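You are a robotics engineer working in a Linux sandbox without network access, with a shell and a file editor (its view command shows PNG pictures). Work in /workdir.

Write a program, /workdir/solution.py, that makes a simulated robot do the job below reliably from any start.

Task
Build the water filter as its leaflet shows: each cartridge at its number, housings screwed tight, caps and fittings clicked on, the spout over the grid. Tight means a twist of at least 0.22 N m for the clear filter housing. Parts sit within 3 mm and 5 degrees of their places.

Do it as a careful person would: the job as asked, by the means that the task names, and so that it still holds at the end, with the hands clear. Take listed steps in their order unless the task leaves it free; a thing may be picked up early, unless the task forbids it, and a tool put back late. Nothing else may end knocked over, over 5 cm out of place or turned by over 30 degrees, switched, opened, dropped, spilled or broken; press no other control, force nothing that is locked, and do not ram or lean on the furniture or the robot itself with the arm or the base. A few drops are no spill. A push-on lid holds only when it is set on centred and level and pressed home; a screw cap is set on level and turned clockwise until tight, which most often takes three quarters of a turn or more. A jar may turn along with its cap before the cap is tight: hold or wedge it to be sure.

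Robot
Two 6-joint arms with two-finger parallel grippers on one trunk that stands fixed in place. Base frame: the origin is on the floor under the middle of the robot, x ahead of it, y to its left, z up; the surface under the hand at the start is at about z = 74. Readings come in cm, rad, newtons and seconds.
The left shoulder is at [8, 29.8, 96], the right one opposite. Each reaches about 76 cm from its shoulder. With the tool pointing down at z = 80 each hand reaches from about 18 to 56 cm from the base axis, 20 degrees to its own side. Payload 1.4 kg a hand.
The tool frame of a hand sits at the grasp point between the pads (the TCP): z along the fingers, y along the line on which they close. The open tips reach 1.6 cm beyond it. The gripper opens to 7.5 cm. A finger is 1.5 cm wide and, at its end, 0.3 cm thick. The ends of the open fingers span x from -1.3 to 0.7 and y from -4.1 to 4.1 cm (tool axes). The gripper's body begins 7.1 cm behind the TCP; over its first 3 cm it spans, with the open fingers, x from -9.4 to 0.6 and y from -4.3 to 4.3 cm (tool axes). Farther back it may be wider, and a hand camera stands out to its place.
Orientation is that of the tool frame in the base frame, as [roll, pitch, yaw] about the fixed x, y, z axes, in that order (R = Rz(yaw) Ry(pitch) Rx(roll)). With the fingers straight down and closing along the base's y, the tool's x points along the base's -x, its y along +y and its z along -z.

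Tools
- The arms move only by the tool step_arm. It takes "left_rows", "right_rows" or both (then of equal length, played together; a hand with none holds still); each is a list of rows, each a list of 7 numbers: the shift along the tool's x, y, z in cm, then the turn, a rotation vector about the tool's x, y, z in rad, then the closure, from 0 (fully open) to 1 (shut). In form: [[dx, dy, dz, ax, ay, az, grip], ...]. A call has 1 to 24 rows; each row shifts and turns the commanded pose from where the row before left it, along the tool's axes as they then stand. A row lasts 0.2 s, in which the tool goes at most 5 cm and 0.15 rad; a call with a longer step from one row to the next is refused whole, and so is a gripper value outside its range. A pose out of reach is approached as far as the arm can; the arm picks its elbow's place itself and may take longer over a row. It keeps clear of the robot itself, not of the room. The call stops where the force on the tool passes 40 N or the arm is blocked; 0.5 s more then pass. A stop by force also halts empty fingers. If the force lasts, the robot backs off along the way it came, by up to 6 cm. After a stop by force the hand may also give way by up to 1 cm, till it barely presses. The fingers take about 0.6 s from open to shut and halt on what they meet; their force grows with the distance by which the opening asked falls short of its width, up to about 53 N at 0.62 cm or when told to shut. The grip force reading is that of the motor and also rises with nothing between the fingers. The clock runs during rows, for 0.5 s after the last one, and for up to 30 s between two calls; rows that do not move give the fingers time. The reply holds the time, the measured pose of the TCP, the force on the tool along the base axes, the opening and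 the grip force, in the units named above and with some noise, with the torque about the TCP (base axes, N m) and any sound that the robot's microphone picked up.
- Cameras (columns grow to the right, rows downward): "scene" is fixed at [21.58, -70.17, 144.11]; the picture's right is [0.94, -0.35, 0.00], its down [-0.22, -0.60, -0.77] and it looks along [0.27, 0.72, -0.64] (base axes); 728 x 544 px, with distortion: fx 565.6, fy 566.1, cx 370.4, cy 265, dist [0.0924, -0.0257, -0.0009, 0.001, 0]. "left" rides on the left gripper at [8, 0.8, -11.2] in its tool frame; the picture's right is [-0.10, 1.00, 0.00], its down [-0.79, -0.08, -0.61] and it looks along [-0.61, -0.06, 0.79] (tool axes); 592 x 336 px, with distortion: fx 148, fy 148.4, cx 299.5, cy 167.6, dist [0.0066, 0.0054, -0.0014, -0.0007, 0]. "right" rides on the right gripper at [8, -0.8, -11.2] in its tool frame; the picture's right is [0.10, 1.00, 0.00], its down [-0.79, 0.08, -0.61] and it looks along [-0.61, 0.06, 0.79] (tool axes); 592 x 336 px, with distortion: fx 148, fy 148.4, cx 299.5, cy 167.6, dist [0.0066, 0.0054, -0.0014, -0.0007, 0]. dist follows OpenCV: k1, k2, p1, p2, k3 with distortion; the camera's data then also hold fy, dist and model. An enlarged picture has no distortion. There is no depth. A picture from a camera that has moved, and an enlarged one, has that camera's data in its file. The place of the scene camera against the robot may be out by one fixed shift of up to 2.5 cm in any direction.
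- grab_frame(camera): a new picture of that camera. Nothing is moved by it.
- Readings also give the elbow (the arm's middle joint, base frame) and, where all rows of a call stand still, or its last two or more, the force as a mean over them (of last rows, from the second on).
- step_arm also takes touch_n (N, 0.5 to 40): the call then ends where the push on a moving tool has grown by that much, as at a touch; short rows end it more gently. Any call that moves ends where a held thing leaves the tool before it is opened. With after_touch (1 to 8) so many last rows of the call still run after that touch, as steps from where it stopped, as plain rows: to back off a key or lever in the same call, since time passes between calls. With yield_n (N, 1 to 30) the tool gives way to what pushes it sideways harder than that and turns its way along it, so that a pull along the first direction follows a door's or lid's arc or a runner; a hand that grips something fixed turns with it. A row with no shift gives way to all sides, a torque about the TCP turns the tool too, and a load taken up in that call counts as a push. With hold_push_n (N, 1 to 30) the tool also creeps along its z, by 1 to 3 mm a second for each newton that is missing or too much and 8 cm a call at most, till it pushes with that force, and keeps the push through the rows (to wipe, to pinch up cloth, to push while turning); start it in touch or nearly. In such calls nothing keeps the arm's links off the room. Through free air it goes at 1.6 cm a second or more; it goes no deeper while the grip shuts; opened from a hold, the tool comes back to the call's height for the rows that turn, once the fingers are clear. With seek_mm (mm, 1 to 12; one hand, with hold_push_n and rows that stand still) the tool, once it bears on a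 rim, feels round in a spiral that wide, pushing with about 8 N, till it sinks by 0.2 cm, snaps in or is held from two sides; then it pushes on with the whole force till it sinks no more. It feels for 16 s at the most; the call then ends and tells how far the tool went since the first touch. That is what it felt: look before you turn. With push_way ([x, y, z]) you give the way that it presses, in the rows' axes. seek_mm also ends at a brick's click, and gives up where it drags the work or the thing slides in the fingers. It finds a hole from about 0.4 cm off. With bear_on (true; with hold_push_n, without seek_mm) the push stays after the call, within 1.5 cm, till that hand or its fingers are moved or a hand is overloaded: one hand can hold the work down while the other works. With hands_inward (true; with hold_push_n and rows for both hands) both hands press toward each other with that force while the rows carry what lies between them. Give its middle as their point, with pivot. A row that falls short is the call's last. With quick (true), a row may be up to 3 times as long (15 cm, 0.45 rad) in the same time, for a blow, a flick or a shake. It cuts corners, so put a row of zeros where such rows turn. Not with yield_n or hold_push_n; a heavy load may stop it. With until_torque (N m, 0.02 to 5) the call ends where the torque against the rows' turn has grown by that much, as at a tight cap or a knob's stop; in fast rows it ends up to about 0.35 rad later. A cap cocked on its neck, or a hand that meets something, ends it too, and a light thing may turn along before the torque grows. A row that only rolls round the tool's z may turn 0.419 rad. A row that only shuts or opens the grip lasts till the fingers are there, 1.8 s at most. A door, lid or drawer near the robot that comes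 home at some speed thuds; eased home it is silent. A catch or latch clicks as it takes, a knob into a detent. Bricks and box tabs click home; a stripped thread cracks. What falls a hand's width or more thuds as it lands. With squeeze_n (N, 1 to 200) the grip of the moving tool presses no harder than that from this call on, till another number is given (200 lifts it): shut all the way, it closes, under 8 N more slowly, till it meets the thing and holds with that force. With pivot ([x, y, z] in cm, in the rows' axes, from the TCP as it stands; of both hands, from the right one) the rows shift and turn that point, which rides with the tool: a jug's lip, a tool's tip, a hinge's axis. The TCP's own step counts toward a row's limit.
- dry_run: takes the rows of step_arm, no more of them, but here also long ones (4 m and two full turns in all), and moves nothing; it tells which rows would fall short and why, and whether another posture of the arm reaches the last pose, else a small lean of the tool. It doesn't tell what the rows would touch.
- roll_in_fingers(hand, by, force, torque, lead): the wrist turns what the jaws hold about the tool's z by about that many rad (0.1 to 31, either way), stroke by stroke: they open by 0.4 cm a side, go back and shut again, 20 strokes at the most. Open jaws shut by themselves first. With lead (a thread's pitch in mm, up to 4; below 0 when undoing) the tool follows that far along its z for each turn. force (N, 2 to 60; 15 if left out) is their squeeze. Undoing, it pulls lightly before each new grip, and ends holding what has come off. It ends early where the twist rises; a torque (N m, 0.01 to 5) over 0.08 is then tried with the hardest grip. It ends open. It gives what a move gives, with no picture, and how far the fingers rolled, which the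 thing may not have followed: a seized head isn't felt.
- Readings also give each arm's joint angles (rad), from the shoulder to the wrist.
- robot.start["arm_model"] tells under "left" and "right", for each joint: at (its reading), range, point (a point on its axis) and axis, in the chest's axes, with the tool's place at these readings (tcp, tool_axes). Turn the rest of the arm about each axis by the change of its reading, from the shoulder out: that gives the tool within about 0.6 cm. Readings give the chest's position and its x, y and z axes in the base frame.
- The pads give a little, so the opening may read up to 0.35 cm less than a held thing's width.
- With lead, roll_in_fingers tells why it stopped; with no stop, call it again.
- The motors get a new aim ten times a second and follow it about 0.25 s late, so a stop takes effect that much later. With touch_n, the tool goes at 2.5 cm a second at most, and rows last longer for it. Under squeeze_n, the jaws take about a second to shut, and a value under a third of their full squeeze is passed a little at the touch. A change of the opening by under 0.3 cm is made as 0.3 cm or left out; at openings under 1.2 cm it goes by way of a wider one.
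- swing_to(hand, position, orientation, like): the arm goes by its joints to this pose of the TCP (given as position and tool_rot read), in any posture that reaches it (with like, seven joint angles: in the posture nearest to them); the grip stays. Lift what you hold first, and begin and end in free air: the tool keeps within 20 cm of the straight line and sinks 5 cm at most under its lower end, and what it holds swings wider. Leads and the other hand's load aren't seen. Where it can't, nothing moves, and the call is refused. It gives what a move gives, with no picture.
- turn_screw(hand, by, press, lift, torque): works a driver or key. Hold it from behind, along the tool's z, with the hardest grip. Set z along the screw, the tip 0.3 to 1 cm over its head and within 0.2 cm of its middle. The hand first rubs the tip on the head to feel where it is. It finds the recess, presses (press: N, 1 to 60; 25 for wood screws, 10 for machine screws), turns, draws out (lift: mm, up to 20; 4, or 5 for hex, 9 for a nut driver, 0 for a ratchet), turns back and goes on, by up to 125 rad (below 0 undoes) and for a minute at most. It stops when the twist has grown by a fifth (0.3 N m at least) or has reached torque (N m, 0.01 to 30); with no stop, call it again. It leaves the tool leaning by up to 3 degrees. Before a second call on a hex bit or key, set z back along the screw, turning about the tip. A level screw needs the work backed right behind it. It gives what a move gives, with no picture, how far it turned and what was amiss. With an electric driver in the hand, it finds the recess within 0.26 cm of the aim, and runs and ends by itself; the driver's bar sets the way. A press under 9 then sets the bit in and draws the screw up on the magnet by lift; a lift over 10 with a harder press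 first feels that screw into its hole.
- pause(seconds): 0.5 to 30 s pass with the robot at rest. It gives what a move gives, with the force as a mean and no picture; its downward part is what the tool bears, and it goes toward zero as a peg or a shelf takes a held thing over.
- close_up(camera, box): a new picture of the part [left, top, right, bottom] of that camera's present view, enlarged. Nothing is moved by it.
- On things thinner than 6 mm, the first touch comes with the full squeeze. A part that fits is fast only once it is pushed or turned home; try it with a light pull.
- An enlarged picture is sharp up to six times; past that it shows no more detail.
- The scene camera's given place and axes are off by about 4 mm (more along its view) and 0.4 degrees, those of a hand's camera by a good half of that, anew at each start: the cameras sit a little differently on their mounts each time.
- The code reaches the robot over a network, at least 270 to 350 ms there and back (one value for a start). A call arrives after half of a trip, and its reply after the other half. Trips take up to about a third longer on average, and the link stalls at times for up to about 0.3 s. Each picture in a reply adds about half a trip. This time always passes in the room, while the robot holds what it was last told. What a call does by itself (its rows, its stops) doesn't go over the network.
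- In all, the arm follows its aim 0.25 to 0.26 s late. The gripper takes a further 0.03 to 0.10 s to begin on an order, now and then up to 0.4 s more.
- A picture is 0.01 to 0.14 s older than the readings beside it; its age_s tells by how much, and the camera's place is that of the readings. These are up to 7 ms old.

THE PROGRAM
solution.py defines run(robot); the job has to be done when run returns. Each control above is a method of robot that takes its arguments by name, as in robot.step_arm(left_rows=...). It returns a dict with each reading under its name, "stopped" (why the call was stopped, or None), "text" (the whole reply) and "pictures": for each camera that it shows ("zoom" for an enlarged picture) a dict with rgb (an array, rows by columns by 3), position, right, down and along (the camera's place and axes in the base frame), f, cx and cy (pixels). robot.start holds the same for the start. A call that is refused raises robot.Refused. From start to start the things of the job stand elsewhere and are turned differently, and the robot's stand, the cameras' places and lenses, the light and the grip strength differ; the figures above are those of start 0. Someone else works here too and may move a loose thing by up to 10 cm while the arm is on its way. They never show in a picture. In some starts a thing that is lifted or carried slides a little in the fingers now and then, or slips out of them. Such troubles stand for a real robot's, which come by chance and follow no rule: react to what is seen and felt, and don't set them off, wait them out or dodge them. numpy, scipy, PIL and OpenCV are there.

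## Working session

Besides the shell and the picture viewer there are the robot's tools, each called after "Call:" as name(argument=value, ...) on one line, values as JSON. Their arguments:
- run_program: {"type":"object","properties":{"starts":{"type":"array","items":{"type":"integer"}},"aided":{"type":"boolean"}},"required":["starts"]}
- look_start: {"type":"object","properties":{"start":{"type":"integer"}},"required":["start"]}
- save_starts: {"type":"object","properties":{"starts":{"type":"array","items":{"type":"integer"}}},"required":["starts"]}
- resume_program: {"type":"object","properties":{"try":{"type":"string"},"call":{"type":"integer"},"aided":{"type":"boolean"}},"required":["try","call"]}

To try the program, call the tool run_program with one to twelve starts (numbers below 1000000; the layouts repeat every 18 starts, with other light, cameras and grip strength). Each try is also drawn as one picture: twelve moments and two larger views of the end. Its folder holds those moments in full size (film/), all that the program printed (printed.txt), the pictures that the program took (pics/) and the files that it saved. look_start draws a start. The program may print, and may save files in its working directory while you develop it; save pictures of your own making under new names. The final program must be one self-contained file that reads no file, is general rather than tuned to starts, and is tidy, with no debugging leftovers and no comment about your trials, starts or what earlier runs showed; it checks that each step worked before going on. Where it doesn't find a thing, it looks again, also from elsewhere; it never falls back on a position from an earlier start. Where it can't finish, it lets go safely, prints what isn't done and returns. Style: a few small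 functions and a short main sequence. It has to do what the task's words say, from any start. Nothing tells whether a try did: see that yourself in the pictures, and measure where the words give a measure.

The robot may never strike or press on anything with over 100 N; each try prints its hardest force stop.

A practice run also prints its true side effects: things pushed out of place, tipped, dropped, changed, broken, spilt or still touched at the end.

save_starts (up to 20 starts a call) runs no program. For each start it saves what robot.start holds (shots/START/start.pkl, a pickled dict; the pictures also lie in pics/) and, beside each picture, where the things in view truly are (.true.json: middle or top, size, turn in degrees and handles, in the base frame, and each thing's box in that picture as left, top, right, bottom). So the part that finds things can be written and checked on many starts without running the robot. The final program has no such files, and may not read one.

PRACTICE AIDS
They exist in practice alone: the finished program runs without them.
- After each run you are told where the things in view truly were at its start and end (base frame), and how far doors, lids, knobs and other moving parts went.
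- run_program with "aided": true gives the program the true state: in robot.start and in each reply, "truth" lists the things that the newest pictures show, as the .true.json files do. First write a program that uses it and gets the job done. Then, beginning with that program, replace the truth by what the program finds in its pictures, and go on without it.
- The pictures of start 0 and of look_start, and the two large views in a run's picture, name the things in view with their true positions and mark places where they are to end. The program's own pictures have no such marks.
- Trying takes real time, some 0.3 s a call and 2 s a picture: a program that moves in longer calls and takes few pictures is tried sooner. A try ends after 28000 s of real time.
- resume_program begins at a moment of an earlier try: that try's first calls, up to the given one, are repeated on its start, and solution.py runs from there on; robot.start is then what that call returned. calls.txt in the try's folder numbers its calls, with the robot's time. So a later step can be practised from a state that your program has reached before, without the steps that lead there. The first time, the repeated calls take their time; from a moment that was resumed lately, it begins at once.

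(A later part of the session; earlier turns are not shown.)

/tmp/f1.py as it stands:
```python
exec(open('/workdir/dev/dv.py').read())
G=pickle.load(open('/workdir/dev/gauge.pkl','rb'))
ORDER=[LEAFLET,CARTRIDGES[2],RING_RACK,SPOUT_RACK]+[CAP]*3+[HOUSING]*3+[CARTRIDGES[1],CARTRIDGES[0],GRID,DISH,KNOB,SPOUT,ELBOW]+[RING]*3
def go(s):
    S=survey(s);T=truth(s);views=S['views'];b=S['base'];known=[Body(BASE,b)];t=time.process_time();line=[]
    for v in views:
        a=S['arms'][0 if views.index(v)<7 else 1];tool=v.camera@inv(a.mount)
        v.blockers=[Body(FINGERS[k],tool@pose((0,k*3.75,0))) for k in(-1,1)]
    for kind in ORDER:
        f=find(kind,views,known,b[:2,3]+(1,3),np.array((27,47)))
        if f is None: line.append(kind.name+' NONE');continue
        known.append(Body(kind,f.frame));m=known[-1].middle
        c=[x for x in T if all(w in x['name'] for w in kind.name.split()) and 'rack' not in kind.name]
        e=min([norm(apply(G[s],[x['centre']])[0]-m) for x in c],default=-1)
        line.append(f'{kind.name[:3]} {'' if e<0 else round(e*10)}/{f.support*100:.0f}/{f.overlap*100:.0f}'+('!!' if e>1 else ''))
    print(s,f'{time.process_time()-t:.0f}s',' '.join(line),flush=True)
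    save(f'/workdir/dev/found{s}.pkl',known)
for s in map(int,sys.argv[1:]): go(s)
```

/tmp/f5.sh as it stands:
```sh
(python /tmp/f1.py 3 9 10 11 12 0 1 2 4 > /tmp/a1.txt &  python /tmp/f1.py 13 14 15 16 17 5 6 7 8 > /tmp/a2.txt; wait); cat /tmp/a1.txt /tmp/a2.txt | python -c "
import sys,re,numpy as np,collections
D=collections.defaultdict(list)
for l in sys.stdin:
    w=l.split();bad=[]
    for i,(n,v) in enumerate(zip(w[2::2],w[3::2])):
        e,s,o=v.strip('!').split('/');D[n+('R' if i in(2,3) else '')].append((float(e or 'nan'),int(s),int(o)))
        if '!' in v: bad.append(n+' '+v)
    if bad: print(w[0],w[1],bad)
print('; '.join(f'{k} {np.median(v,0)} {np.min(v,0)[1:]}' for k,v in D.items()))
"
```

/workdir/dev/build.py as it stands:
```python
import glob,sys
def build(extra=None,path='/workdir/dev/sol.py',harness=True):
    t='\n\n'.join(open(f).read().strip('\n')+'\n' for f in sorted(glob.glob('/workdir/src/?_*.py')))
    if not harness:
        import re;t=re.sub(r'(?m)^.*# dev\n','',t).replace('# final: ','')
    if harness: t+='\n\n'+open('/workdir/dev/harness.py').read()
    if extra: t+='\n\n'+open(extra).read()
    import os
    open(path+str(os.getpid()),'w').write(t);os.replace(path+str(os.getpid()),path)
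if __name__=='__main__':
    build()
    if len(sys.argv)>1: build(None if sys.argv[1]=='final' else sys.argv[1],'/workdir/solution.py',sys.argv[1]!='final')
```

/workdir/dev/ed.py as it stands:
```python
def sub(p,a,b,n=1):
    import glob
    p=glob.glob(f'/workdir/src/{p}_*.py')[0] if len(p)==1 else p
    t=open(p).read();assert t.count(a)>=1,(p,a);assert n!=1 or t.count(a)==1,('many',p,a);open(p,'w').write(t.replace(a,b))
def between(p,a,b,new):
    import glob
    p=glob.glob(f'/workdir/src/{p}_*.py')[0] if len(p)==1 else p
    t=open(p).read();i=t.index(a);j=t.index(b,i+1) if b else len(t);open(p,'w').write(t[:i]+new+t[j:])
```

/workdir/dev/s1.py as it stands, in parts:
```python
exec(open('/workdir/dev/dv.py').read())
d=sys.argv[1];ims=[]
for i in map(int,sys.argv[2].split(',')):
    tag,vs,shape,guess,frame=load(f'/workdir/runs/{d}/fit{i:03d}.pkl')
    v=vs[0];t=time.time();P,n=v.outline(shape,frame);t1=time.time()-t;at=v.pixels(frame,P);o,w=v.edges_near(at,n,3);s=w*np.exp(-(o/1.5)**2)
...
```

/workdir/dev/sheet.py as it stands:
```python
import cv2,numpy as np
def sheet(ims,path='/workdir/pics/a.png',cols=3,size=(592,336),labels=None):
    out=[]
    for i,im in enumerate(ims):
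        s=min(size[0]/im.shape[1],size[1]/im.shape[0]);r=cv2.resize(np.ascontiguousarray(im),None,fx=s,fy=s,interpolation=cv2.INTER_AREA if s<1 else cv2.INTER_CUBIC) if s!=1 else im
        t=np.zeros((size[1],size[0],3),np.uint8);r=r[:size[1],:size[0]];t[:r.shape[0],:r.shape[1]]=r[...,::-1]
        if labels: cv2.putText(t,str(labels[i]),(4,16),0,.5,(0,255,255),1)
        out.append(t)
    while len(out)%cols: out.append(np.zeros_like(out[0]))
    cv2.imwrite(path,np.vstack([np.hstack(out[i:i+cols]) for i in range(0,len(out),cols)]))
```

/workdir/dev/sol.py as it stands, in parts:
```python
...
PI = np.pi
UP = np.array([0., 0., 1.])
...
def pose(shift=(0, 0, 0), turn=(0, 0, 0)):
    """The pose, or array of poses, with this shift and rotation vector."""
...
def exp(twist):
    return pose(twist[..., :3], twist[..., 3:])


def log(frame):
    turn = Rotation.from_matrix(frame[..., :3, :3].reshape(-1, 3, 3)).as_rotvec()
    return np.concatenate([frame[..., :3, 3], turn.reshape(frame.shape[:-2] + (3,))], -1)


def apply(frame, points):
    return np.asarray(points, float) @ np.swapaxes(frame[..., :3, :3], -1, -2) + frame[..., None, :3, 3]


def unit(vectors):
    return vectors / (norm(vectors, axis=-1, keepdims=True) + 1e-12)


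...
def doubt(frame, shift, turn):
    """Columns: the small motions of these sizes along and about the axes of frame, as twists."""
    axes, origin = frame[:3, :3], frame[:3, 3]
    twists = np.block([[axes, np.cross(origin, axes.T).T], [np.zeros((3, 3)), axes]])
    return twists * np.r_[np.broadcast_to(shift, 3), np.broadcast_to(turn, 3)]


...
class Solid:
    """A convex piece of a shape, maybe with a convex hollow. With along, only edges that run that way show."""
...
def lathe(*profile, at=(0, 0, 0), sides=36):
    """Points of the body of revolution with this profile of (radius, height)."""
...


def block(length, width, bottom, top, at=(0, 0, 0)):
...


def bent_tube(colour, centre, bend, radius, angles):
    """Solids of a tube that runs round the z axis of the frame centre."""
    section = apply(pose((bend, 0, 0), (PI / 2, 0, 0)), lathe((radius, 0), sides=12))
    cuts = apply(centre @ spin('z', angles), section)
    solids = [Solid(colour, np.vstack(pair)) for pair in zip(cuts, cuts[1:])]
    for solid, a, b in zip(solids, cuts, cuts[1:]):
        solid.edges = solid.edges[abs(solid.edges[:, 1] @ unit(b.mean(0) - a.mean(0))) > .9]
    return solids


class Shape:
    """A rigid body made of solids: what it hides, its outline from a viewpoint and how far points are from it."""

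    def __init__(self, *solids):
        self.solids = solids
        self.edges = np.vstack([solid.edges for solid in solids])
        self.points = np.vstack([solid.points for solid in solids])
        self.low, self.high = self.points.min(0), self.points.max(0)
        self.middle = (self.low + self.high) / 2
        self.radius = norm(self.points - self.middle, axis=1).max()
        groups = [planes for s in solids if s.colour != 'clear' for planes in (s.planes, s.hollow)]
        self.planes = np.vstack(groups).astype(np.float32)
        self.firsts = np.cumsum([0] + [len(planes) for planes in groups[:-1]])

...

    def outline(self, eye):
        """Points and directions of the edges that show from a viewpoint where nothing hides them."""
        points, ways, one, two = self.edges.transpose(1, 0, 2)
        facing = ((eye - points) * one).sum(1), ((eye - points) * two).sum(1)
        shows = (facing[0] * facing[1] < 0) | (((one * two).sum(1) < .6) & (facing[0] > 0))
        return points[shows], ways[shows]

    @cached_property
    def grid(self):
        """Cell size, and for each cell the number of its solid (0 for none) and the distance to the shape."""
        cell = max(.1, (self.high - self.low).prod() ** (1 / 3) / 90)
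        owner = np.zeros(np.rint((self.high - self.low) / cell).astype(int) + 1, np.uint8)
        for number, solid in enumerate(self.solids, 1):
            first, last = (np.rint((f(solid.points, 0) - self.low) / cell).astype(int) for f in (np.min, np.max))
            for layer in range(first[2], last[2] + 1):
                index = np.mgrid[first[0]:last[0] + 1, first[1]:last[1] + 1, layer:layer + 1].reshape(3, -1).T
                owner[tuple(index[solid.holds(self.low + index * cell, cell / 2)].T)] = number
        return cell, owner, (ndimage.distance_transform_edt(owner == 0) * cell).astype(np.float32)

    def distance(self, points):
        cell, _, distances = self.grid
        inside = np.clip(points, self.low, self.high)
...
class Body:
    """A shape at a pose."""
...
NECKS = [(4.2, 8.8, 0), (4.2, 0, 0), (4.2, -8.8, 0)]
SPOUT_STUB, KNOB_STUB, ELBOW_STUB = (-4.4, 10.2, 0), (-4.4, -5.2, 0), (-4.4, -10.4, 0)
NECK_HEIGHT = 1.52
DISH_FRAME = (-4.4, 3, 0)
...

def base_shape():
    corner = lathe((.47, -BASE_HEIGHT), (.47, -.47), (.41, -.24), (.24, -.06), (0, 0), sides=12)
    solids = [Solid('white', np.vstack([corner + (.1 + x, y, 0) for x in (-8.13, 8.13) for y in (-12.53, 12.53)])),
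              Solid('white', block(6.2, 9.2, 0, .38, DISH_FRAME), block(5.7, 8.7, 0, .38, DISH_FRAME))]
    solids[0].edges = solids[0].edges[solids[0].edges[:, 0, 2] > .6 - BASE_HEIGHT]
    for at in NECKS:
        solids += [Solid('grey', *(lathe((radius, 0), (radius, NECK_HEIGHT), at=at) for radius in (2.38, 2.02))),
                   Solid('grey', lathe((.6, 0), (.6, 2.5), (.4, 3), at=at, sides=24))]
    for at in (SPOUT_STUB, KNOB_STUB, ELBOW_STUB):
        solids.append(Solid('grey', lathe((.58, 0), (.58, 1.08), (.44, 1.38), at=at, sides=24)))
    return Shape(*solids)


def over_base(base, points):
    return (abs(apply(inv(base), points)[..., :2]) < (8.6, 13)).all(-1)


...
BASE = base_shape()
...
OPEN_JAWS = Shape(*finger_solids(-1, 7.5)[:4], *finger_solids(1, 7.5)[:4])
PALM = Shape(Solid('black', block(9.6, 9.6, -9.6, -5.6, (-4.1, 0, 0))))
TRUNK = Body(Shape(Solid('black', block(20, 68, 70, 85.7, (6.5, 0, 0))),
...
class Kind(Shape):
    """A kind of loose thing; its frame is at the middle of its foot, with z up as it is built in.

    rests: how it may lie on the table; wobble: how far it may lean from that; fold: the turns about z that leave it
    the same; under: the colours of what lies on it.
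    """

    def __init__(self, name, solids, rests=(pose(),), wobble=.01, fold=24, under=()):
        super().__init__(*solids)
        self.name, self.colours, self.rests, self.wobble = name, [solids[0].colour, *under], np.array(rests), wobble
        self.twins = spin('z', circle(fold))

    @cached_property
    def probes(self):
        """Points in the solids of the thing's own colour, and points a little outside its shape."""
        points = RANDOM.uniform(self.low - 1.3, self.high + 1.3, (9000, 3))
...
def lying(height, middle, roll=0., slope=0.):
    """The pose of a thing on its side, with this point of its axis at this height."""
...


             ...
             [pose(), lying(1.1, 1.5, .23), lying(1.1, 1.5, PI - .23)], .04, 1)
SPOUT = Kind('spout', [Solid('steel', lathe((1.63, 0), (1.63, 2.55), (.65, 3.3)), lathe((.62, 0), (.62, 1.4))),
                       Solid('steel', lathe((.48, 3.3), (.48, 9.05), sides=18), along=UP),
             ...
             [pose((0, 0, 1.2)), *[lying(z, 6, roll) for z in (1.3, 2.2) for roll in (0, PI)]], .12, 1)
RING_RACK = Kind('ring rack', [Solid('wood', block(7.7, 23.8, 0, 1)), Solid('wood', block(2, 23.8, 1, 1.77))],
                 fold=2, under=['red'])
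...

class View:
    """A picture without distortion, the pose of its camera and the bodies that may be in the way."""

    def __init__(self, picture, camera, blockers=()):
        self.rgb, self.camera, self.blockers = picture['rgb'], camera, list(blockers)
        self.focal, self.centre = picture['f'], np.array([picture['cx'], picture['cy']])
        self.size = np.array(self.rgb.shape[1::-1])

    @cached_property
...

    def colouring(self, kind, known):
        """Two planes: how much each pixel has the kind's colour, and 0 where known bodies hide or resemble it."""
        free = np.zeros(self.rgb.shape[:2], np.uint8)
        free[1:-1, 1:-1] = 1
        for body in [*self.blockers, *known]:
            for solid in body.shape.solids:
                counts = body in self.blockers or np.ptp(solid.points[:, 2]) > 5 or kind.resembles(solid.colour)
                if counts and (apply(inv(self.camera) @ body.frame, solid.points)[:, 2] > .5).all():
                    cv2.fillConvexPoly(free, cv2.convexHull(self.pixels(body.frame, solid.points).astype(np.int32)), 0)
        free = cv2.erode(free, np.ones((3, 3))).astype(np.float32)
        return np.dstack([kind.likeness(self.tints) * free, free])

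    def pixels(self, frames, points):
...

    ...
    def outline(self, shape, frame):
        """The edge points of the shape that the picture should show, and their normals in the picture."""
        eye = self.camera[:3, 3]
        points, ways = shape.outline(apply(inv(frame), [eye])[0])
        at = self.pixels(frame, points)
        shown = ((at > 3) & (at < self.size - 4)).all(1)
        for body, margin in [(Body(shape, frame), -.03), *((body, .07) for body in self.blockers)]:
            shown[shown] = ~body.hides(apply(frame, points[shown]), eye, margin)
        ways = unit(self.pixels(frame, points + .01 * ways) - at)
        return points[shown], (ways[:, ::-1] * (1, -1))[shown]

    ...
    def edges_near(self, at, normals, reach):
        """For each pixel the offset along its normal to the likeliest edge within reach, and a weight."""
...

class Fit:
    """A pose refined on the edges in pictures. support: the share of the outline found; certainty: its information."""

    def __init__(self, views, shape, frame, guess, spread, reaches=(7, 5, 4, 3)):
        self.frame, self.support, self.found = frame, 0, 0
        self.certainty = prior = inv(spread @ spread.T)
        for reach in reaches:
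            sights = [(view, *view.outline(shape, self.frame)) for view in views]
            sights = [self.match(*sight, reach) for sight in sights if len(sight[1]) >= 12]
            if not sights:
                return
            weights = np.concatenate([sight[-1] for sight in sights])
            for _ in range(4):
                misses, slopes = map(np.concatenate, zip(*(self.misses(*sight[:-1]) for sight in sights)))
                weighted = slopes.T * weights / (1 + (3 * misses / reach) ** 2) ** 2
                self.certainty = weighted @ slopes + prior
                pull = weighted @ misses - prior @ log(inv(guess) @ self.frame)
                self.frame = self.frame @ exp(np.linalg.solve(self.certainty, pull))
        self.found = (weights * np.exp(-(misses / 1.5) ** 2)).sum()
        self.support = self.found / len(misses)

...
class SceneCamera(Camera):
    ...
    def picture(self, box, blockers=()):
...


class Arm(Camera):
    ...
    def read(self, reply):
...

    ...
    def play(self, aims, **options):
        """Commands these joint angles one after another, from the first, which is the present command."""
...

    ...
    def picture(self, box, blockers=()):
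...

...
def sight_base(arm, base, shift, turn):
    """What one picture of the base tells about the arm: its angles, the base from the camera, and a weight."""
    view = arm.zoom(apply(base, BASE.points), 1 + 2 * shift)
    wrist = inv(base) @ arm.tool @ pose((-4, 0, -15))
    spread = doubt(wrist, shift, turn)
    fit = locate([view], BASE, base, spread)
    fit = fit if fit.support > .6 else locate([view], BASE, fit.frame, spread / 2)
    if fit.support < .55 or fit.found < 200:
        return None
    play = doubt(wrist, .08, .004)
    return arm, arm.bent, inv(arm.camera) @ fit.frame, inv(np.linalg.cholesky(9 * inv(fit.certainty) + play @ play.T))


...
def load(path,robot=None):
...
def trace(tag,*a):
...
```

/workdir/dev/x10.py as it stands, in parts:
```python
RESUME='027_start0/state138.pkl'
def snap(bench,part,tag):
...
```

View /workdir/pics/a.png

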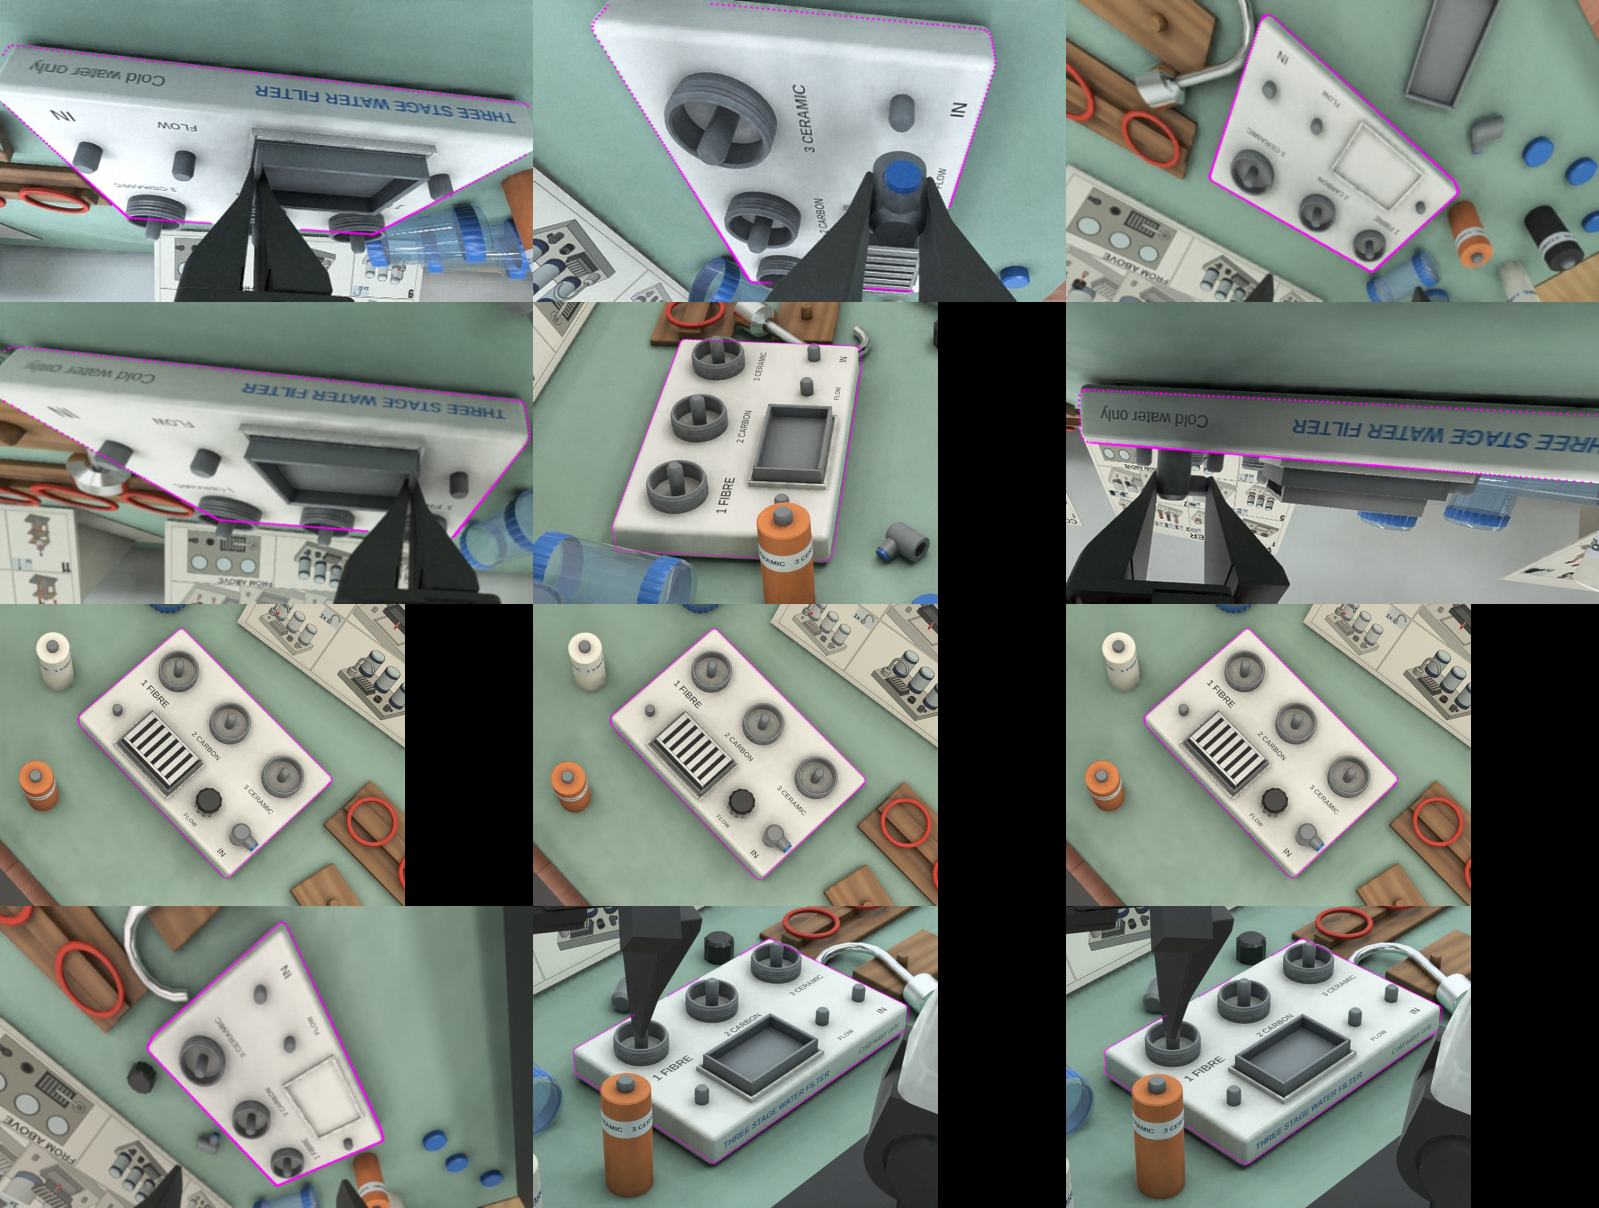

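```bash
cd /workdir/dev; cat > /tmp/b4.py <<'E'
exec(open('/workdir/dev/dv.py').read())
import glob,re
def mk(g):
    a=np.linspace(0,PI/2,4);R=g['R']
    prof=[(R-g['rb']*(1-np.sin(t)),g['zb']+g['rb']*(1-np.cos(t))) for t in a]+[(R-g['rt']*(1-np.sin(t)),-g['rt']*(1-np.cos(t))) for t in a]
    corner=lathe(*[(max(r,0),z) for r,z in prof],sides=12)
    so=[Solid('white',np.vstack([corner+(x,y,0) for x in (g['x0']+R,g['x1']-R) for y in (g['y0']+R,g['y1']-R)]))]
    at=(g['fx'],g['fy'],0);so.append(Solid('white', block(g['fl'], g['fw'], 0, g['fh'], at), block(g['fl']-2*g['ft'], g['fw']-2*g['ft'], 0, g['fh'], at)))
    for at in NECKS:
        so += [Solid('grey', *(lathe((radius, 0), (radius, g['nh']), at=at) for radius in (g['nr'], g['ni']))),
                   Solid('grey', lathe((g['sr'], 0), (g['sr'], g['s1']), (g['s2'], g['sh']), at=at, sides=24))]
    for y in (g['ty1'],g['ty2'],g['ty3']):
        so.append(Solid('grey', lathe((g['tr'], 0), (g['tr'], g['t1']), (g['t2'], g['th']), at=(g['tx'],y,0), sides=24)))
    return Shape(*so)
V=[]
for d in ('030_start15','030_start1','030_start4','030_start3','030_start9','027_start5','027_start0','027_start17','027_start2'):
    ids=[int(m.group(2)) for m in re.finditer(r'(find base|base by left|base by right|base by scene) #(\d+)\s+sup (0\.[6-9])',open(f'/workdir/runs/{d}/trace.txt').read())]
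    ids=[i for i in ids if i<26]
    for i in ids[:2]+ids[3::3][:2]:
        tag,vs,shape,guess,frame=load(f'/workdir/runs/{d}/fit{i:03d}.pkl');v=vs[-1]
        if len(shape.solids)==len(BASE.solids): V.append([v,frame])
V=V[int(sys.argv[1])::2];print(len(V))
def ev(g,reaches=(3,3)):
    sh=mk(g);tot=0;out=[]
    for v,f in V:
        F=Fit([v],sh,f,f,doubt(np.eye(4),.3,.02),reaches);out.append(F.frame)
        P,n=v.outline(sh,F.frame);o,w=v.edges_near(v.pixels(F.frame,P),n,3);tot+=(w*(np.exp(-(o/.9)**2)+np.exp(-(o/2)**2))/2).mean()
    return tot/len(V),out
g=dict(x0=-8.4,x1=8.7,y0=-13.05,y1=13.05,R=.47,rt=.45,rb=.45,zb=-2.8,fx=-4.4,fy=3,fl=6.2,fw=9.2,fh=.38,ft=.25,nh=1.52,nr=2.38,ni=2.02,sr=.6,s1=2.5,s2=.4,sh=3.,tx=-4.4,ty1=10.2,ty2=-5.2,ty3=-10.4,tr=.58,t1=1.08,t2=.44,th=1.38)
for rnd in range(3):
    best,fr=ev(g,(7,5,4,3))
    for x,f in zip(V,fr): x[1]=f
    best=ev(g)[0]
    for k in g:
        st=(.08 if k in('x0','x1','y0','y1','R','rt','rb','zb','s1','t1') else .04)/(1+rnd/2)
        for sg in (1,-1):
            moved=False
            while True:
                g2=dict(g);g2[k]+=sg*st
                if max(g2['rt'],g2['rb'])>g2['R']+1e-6: g2['R']=max(g2['rt'],g2['rb'])
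                s,fr=ev(g2)
                if s<=best+1e-4: break
                best,g,moved=s,g2,True
                for x,f in zip(V,fr): x[1]=f
            if moved: break
    print(rnd,round(best,3),' '.join(f'{k} {v:.2f}' for k,v in g.items()),flush=True)
E
(timeout 560 python /tmp/b4.py 0 > /tmp/o0 2>&1 & timeout 560 python /tmp/b4.py 1 > /tmp/o1 2>&1; wait); cat /tmp/o0 /tmp/o1
```

```text
18
0 0.704 x0 -8.32 x1 8.70 y0 -12.97 y1 12.97 R 0.63 rt 0.45 rb 0.13 zb -2.80 fx -4.40 fy 3.00 fl 6.20 fw 9.24 fh 0.38 ft 0.25 nh 1.52 nr 2.38 ni 2.02 sr 0.60 s1 2.74 s2 0.40 sh 3.00 tx -4.40 ty1 10.20 ty2 -5.20 ty3 -10.36 tr 0.58 t1 1.16 t2 0.44 th 1.38
1 0.712 x0 -8.32 x1 8.70 y0 -12.97 y1 13.02 R 0.63 rt 0.45 rb 0.08 zb -2.80 fx -4.40 fy 2.97 fl 6.23 fw 9.27 fh 0.38 ft 0.25 nh 1.52 nr 2.38 ni 2.02 sr 0.57 s1 2.79 s2 0.40 sh 3.00 tx -4.40 ty1 10.23 ty2 -5.20 ty3 -10.39 tr 0.58 t1 1.16 t2 0.44 th 1.41
2 0.713 x0 -8.32 x1 8.70 y0 -12.97 y1 13.02 R 0.63 rt 0.45 rb 0.08 zb -2.80 fx -4.40 fy 2.97 fl 6.23 fw 9.29 fh 0.38 ft 0.25 nh 1.52 nr 2.38 ni 2.02 sr 0.57 s1 2.79 s2 0.40 sh 3.00 tx -4.40 ty1 10.23 ty2 -5.20 ty3 -10.39 tr 0.58 t1 1.16 t2 0.44 th 1.41
18
0 0.69 x0 -8.40 x1 8.70 y0 -13.05 y1 12.97 R 0.63 rt 0.45 rb 0.29 zb -2.80 fx -4.40 fy 3.00 fl 6.24 fw 9.16 fh 0.38 ft 0.25 nh 1.52 nr 2.38 ni 2.02 sr 0.60 s1 2.74 s2 0.40 sh 3.00 tx -4.40 ty1 10.20 ty2 -5.16 ty3 -10.40 tr 0.58 t1 1.16 t2 0.44 th 1.42
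1 0.7 x0 -8.35 x1 8.70 y0 -13.00 y1 12.97 R 0.58 rt 0.45 rb 0.18 zb -2.80 fx -4.40 fy 3.00 fl 6.24 fw 9.16 fh 0.41 ft 0.25 nh 1.52 nr 2.38 ni 2.05 sr 0.60 s1 2.74 s2 0.40 sh 3.00 tx -4.40 ty1 10.17 ty2 -5.16 ty3 -10.37 tr 0.58 t1 1.16 t2 0.44 th 1.42
2 0.703 x0 -8.31 x1 8.70 y0 -13.00 y1 12.97 R 0.58 rt 0.45 rb 0.10 zb -2.80 fx -4.40 fy 3.00 fl 6.24 fw 9.18 fh 0.43 ft 0.25 nh 1.52 nr 2.38 ni 2.05 sr 0.60 s1 2.74 s2 0.40 sh 3.00 tx -4.40 ty1 10.17 ty2 -5.16 ty3 -10.37 tr 0.58 t1 1.16 t2 0.44 th 1.42
```

```bash
cd /workdir/dev; cp -r ../src src_ctx6; cat > /tmp/e1.py <<'E'
exec(open('/workdir/dev/ed.py').read())
# shapes
sub('b',"section = apply(pose((bend, 0, 0), (PI / 2, 0, 0)), lathe((radius, 0), sides=12))","section = apply(pose((bend, 0, 0), (PI / 2, 0, 0)), lathe((radius, 0), sides=24))")
sub('b','''its outline from a viewpoint and how far points are from it."""

''','''its outline from a viewpoint and how far points are from it."""
    see_through = None

''')
sub('b',"if s.colour != 'clear' for planes","if s.colour != self.see_through for planes")
between('b',"    def outline(self, eye):","    @cached_property\n    def grid",'''    def outline(self, eye, up):
        """Points and directions of the edges that show where nothing hides them; steel also mirrors the horizon."""
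        points, ways, *normals = self.edges.transpose(1, 0, 2)
        rays = unit(eye - points)
        facing, creased = (rays * normals).sum(2), np.prod(normals, 0).sum(1) < .6
        skyward = 2 * facing * (normals @ up) - rays @ up + .03
        mirroring = (self.solids[0].colour == 'steel') & (skyward.prod(0) < 0)
        shows = (facing.prod(0) < 0) | ((creased | mirroring) & (facing[0] > 0))
        return points[shows], ways[shows]

''')
sub('d',"shape.outline(apply(inv(frame), [eye])[0])","shape.outline(apply(inv(frame), [eye])[0], frame[2, :3])")
between('c',"def base_shape():","def over_base",'''def base_shape():
    corner = lathe((.5, -2.8), (.6, -2.7), (.6, -.45), (.54, -.23), (.38, -.06), (.15, 0), sides=12)
    solids = [Solid('white', np.vstack([corner + (.2 + x, y, 0) for x in (-7.9, 7.9) for y in (-12.4, 12.4)])),
              Solid('white', block(6.24, 9.24, 0, .4, DISH_FRAME), block(5.74, 8.74, 0, .4, DISH_FRAME))]
    for at in NECKS:
        solids += [Solid('grey', *(lathe((radius, 0), (radius, NECK_HEIGHT), at=at) for radius in (2.38, 2.03))),
                   Solid('grey', lathe((.59, 0), (.59, 2.76), (.4, 3), at=at, sides=24))]
    for at in (SPOUT_STUB, KNOB_STUB, ELBOW_STUB):
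        solids.append(Solid('grey', lathe((.58, 0), (.58, 1.16), (.44, 1.41), at=at, sides=24)))
    return Shape(*solids)


''')
between('c',"TRUNK = ","LIMBS = ",'''TRUNK = Body(Shape(Solid('black', block(20, 88, 70, 85.7, (6.5, 0, 0))),
                   *(Solid('black', block(10, 11, 85, 103, (3.8, y, 0))) for y in (-30, 30))), pose())
''')
sub('c',"block(9.6, 9.6, -9.6, -5.6, (-4.1, 0, 0))","block(9.6, 9.4, -9.4, -6.6, (-4.1, 0, 0))")
sub('c','''    the same; under: the colours of what lies on it.
    """
''','''    the same; under: the colours of what lies on it.
    """
    see_through = 'clear'
''')
between('c',"SPOUT = Kind","RING_RACK = ",'''SPOUT = Kind('spout', [Solid('steel', lathe((1.69, 0), (1.69, 2.77), (.8, 3.55), sides=48), lathe((.6, 0), (.6, 1.4))),
                       Solid('steel', lathe((.48, 3.55), (.48, 9), sides=24), along=UP),
                       *bent_tube('steel', pose((0, -3.53, 9), (0, PI / 2, 0)), 3.53, .48,
                                  np.linspace(PI / 2, 3 * PI / 2, 9))],
             [*[lying(z, 2.77, roll, slope) for z, slope in ((1.68, .13), (2.2, 0)) for roll in (0, PI)], pose(1.2 * UP)],
             .12, 1)
''')
# vision: realistic weight of an edge sample
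sub('d','''class Fit:
    """A pose refined''','''class Fit:
    """A pose refined''')
sub('d',"weighted = slopes.T * weights / (1 + (3 * misses / reach) ** 2) ** 2","weighted = slopes.T * weights / (EDGE_ERROR * (1 + (3 * misses / reach) ** 2)) ** 2")
sub('d',"class View:",'''EDGE_ERROR = 3  # pixels; large, since neighbouring points of an edge err alike


def raw_tints(rgb):
    """Per pixel: log of red and of blue over green, and log brightness."""
    level = np.log(cv2.GaussianBlur(rgb.astype(np.float32), (0, 0), .7) + 6)
    return np.dstack([level[..., 0] - level[..., 1], level[..., 2] - level[..., 1], level.mean(2)])


def table_tint(tints, guess=None):
    """The tint of the green table: the commonest one near the guess, or else near the greenest."""
    tints = tints[tints[..., 2] > 4.3]
    if guess is None:
        likely = tints[norm(tints[:, :2] - (-.16, -.1), axis=1) < .25]
        guess = np.median(likely[np.argsort(likely[:, :2].sum(1))[:len(likely) // 5]], axis=0)
    for width in (.06, .04, .03):
        near = norm(tints[:, :2] - guess[:2], axis=1) < width
        guess = np.median(tints[near], axis=0) if near.sum() > 2000 else guess
    return guess


class View:''')
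between('d',"    @cached_property\n    def tints","    def colouring",'''    @cached_property
    def tints(self):
        """The tints, with the table at (0, 0, 0)."""
        tints = raw_tints(self.rgb)
        return tints - table_tint(tints, self.table)

''')
sub('d',"def __init__(self, picture, camera, blockers=()):\n        self.rgb, self.camera, self.blockers = picture['rgb'], camera, list(blockers)",
"def __init__(self, picture, camera, blockers=(), table=None):\n        self.rgb, self.camera, self.blockers, self.table = picture['rgb'], camera, list(blockers), table")
sub('g',"np.linalg.cholesky(9 * inv(fit.certainty) + play @ play.T)","np.linalg.cholesky(inv(fit.certainty) + play @ play.T)")
E
python /tmp/e1.py; cat f5.sh f1.py | head -70
```

```text
(python /workdir/dev/f1.py 3 9 10 11 12 0 1 2 4 026_start5 026_start0 > /tmp/a1.txt &  python /workdir/dev/f1.py 13 14 15 16 17 5 6 7 8 026_start2 026_start17 > /tmp/a2.txt; wait); cat /tmp/a1.txt /tmp/a2.txt | python -c "
import sys,re,numpy as np,collections
D=collections.defaultdict(list)
for l in sys.stdin:
    w=l.split();bad=[]
    for i,(n,v) in enumerate(zip(w[2::2],w[3::2])):
        e,s,o=v.strip('!').split('/');D[n+('R' if i in(2,3) else '')].append((float(e or 'nan'),int(s),int(o)))
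        if '!' in v: bad.append(n+' '+v)
    if bad: print(w[0],w[1],bad)
print('; '.join(f'{k} {np.median(v,0)} {np.min(v,0)[1:]}' for k,v in D.items()))
"
exec(open('/workdir/dev/dv.py').read())
def go(s):
    S=survey(s);T=truth(s if isinstance(s,int) else int(s.split('start')[1]));views=S['views'];b=S['base'];known=[Body(BASE,b)];t=time.process_time();line=[];E=[]
    for kind in STOCK:
        f=find(kind,views,known,b[:2,3]+(1,3),np.array((27,47)))
        known.append(Body(kind,f.frame));m=known[-1].middle
        c=[np.array(x['centre'])-m for x in T if all(w in x['name'] for w in kind.name.split()) and 'rack' not in kind.name]
        E.append((kind,f,m,min(c,key=norm) if c else None))
    good=[(m,e) for _,_,m,e in E if e is not None and norm(e)<3];A=np.array([np.r_[m[:2],1] for m,e in good]);X=np.linalg.lstsq(A,np.array([e for m,e in good]),rcond=None)[0]
    for kind,f,m,e in E:
        e=-1 if e is None else norm(e-np.r_[m[:2],1]@X)
        line.append(f"{kind.name[:3]} {'' if e<0 else round(e*10)}/{f.support*100:.0f}/{f.overlap*100:.0f}"+('!!' if e>1 or f.support<.4 else ''))
    print(s,f'{time.process_time()-t:.0f}s',' '.join(line),flush=True)
    save(f'/workdir/dev/found{s}.pkl',known)
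for s in sys.argv[1:]: go(int(s) if s.isdigit() else s)
```

Call:
save_starts(starts=[900,901,902,903,904,905,906,907,908,909,910,911,912,913,914,915,916,917,918,919])

```text
shots/900: start.pkl, pics/000_scene.true.json, pics/000_right.true.json, pics/000_left.true.json
shots/901: start.pkl, pics/000_scene.true.json, pics/000_right.true.json, pics/000_left.true.json
shots/902: start.pkl, pics/000_scene.true.json, pics/000_right.true.json, pics/000_left.true.json
shots/903: start.pkl, pics/000_scene.true.json, pics/000_right.true.json, pics/000_left.true.json
shots/904: start.pkl, pics/000_scene.true.json, pics/000_right.true.json, pics/000_left.true.json
shots/905: start.pkl, pics/000_scene.true.json, pics/000_right.true.json, pics/000_left.true.json
shots/906: start.pkl, pics/000_scene.true.json, pics/000_right.true.json, pics/000_left.true.json
shots/907: start.pkl, pics/000_scene.true.json, pics/000_right.true.json, pics/000_left.true.json
shots/908: start.pkl, pics/000_scene.true.json, pics/000_right.true.json, pics/000_left.true.json
shots/909: start.pkl, pics/000_scene.true.json, pics/000_right.true.json, pics/000_left.true.json
shots/910: start.pkl, pics/000_scene.true.json, pics/000_right.true.json, pics/000_left.true.json
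shots/911: start.pkl, pics/000_scene.true.json, pics/000_right.true.json, pics/000_left.true.json
shots/912: start.pkl, pics/000_scene.true.json, pics/000_right.true.json, pics/000_left.true.json
shots/913: start.pkl, pics/000_scene.true.json, pics/000_right.true.json, pics/000_left.true.json
shots/914: start.pkl, pics/000_scene.true.json, pics/000_right.true.json, pics/000_left.true.json
shots/915: start.pkl, pics/000_scene.true.json, pics/000_right.true.json, pics/000_left.true.json
shots/916: start.pkl, pics/000_scene.true.json, pics/000_right.true.json, pics/000_left.true.json
shots/917: start.pkl, pics/000_scene.true.json, pics/000_right.true.json, pics/000_left.true.json
shots/918: start.pkl, pics/000_scene.true.json, pics/000_right.true.json, pics/000_left.true.json
shots/919: start.pkl, pics/000_scene.true.json, pics/000_right.true.json, pics/000_left.true.json
```

```bash
cd /workdir/dev; cat > /tmp/t7.py <<'E'
exec(open('/workdir/dev/dv.py').read())
ims=[]
for s in [*range(18),*range(900,920)]:
    S=pickle.load(open(f'/workdir/shots/{s}/start.pkl','rb'));o=[]
    for c in('scene','left','right'):
        rgb=S['pictures'][c]['rgb'];T=raw_tints(rgb);t=table_tint(T);m=(norm(T[...,:2]-t[:2],axis=2)<.04)&(T[...,2]>4.3)
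        o+=[t.round(2),int(m.mean()*100)]
        im=rgb.copy();im[m]=im[m]//2+(127,0,127);ims.append(im)
    print(s,*o)
sheet(ims,cols=12,size=(133,90))
E
python /tmp/t7.py
```

```text
0 [-0.16 -0.08  5.07] 20 [-0.18 -0.06  5.02] 13 [-0.17 -0.07  5.1 ] 17
1 [-0.16 -0.11  4.98] 23 [-0.17 -0.12  5.07] 21 [-0.18 -0.11  5.01] 26
2 [-0.15 -0.12  5.03] 10 [-0.13 -0.12  4.99] 21 [-0.16 -0.06  5.2 ] 21
3 [-0.21 -0.08  5.  ] 15 [-0.17 -0.09  5.07] 24 [-0.14 -0.11  4.99] 27
4 [-0.14 -0.13  5.05] 19 [-0.15 -0.1   5.11] 21 [-0.16 -0.09  5.23] 36
5 [-0.16 -0.15  5.  ] 14 [-0.11 -0.15  4.92] 18 [-0.14 -0.14  5.01] 21
6 [-0.19 -0.07  4.87] 10 [-0.21 -0.06  4.98] 20 [-0.04 -0.13  5.08] 31
7 [-0.16 -0.08  5.08] 8 [-0.16 -0.08  5.15] 20 [-0.2  -0.07  5.12] 28
8 [-0.15 -0.11  5.05] 14 [-0.15 -0.11  5.11] 9 [-0.09 -0.14  5.19] 27
9 [-0.17 -0.09  5.08] 17 [-0.17 -0.1   5.01] 21 [-0.18 -0.1   5.  ] 26
10 [-0.13 -0.13  5.18] 19 [-0.15 -0.1   5.01] 17 [-0.2  -0.06  5.04] 25
11 [-0.13 -0.14  5.08] 18 [-0.14 -0.13  5.17] 9 [-0.14 -0.12  5.19] 19
12 [-0.12 -0.14  5.06] 22 [-0.15 -0.13  5.08] 17 [-0.13 -0.14  4.89] 24
13 [-0.15 -0.1   4.97] 16 [-0.17 -0.1   5.09] 19 [-0.13 -0.11  5.05] 25
14 [-0.16 -0.1   5.21] 19 [-0.15 -0.1   5.18] 17 [-0.16 -0.1   5.11] 24
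15 [-0.19 -0.04  5.2 ] 18 [-0.24 -0.02  5.21] 8 [-0.2  -0.04  5.16] 19
16 [-0.13 -0.12  4.95] 17 [-0.17 -0.08  4.99] 13 [-0.16 -0.09  5.02] 19
17 [-0.11 -0.11  4.89] 12 [-0.17 -0.1   4.76] 22 [-0.12 -0.1   4.88] 25
900 [-0.15 -0.09  5.19] 11 [-0.19 -0.05  5.14] 16 [-0.2  -0.06  5.23] 27
901 [-0.17 -0.09  5.12] 23 [-0.16 -0.05  5.18] 23 [-0.13 -0.06  5.15] 28
902 [-0.14 -0.11  5.08] 13 [-0.18 -0.06  5.23] 14 [-0.14 -0.07  5.23] 21
903 [-0.2 -0.1  5.1] 18 [-0.16 -0.11  5.2 ] 24 [-0.13 -0.14  5.14] 35
904 [-0.17 -0.07  5.08] 13 [-0.17 -0.06  5.04] 20 [-0.11 -0.1   5.2 ] 36
905 [-0.13 -0.11  5.03] 16 [-0.16 -0.1   5.11] 26 [-0.16 -0.09  5.2 ] 26
906 [-0.23 -0.06  5.1 ] 19 [-0.2  -0.07  5.14] 19 [-0.15 -0.09  5.04] 33
907 [-0.1  -0.17  5.14] 23 [-0.16 -0.15  5.13] 15 [-0.15 -0.15  5.23] 28
908 [-0.11 -0.18  5.05] 18 [-0.15 -0.15  5.13] 16 [-0.11 -0.17  5.14] 20
909 [-0.17 -0.04  5.06] 14 [-0.17 -0.05  5.09] 25 [-0.14 -0.06  5.03] 25
910 [-0.17 -0.05  5.05] 20 [-0.15 -0.08  5.01] 17 [-0.16 -0.06  5.03] 32
911 [-0.13 -0.12  5.15] 18 [-0.14 -0.1   5.04] 17 [-0.12 -0.12  5.12] 20
912 [-0.12 -0.11  5.12] 17 [-0.2  -0.08  5.21] 9 [-0.14 -0.11  5.12] 18
913 [-0.18 -0.06  5.12] 8 [-0.19 -0.06  5.01] 16 [-0.19 -0.05  5.1 ] 24
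914 [-0.19 -0.05  5.06] 5 [-0.21 -0.05  5.13] 17 [-0.21 -0.06  5.14] 25
915 [-0.15 -0.1   5.14] 16 [-0.18 -0.09  5.16] 8 [-0.17 -0.09  5.01] 15
916 [-0.21 -0.1   5.13] 16 [-0.16 -0.12  5.13] 7 [-0.15 -0.13  5.14] 19
917 [-0.19 -0.03  4.97] 15 [-0.06 -0.13  4.85] 10 [-0.14 -0.09  5.09] 23
918 [-0.14 -0.12  5.14] 16 [-0.06 -0.18  4.94] 15 [-0.12 -0.13  5.22] 17
919 [-0.19 -0.06  5.04] 24 [-0.22 -0.05  5.05] 22 [-0.17 -0.08  5.07] 23
```

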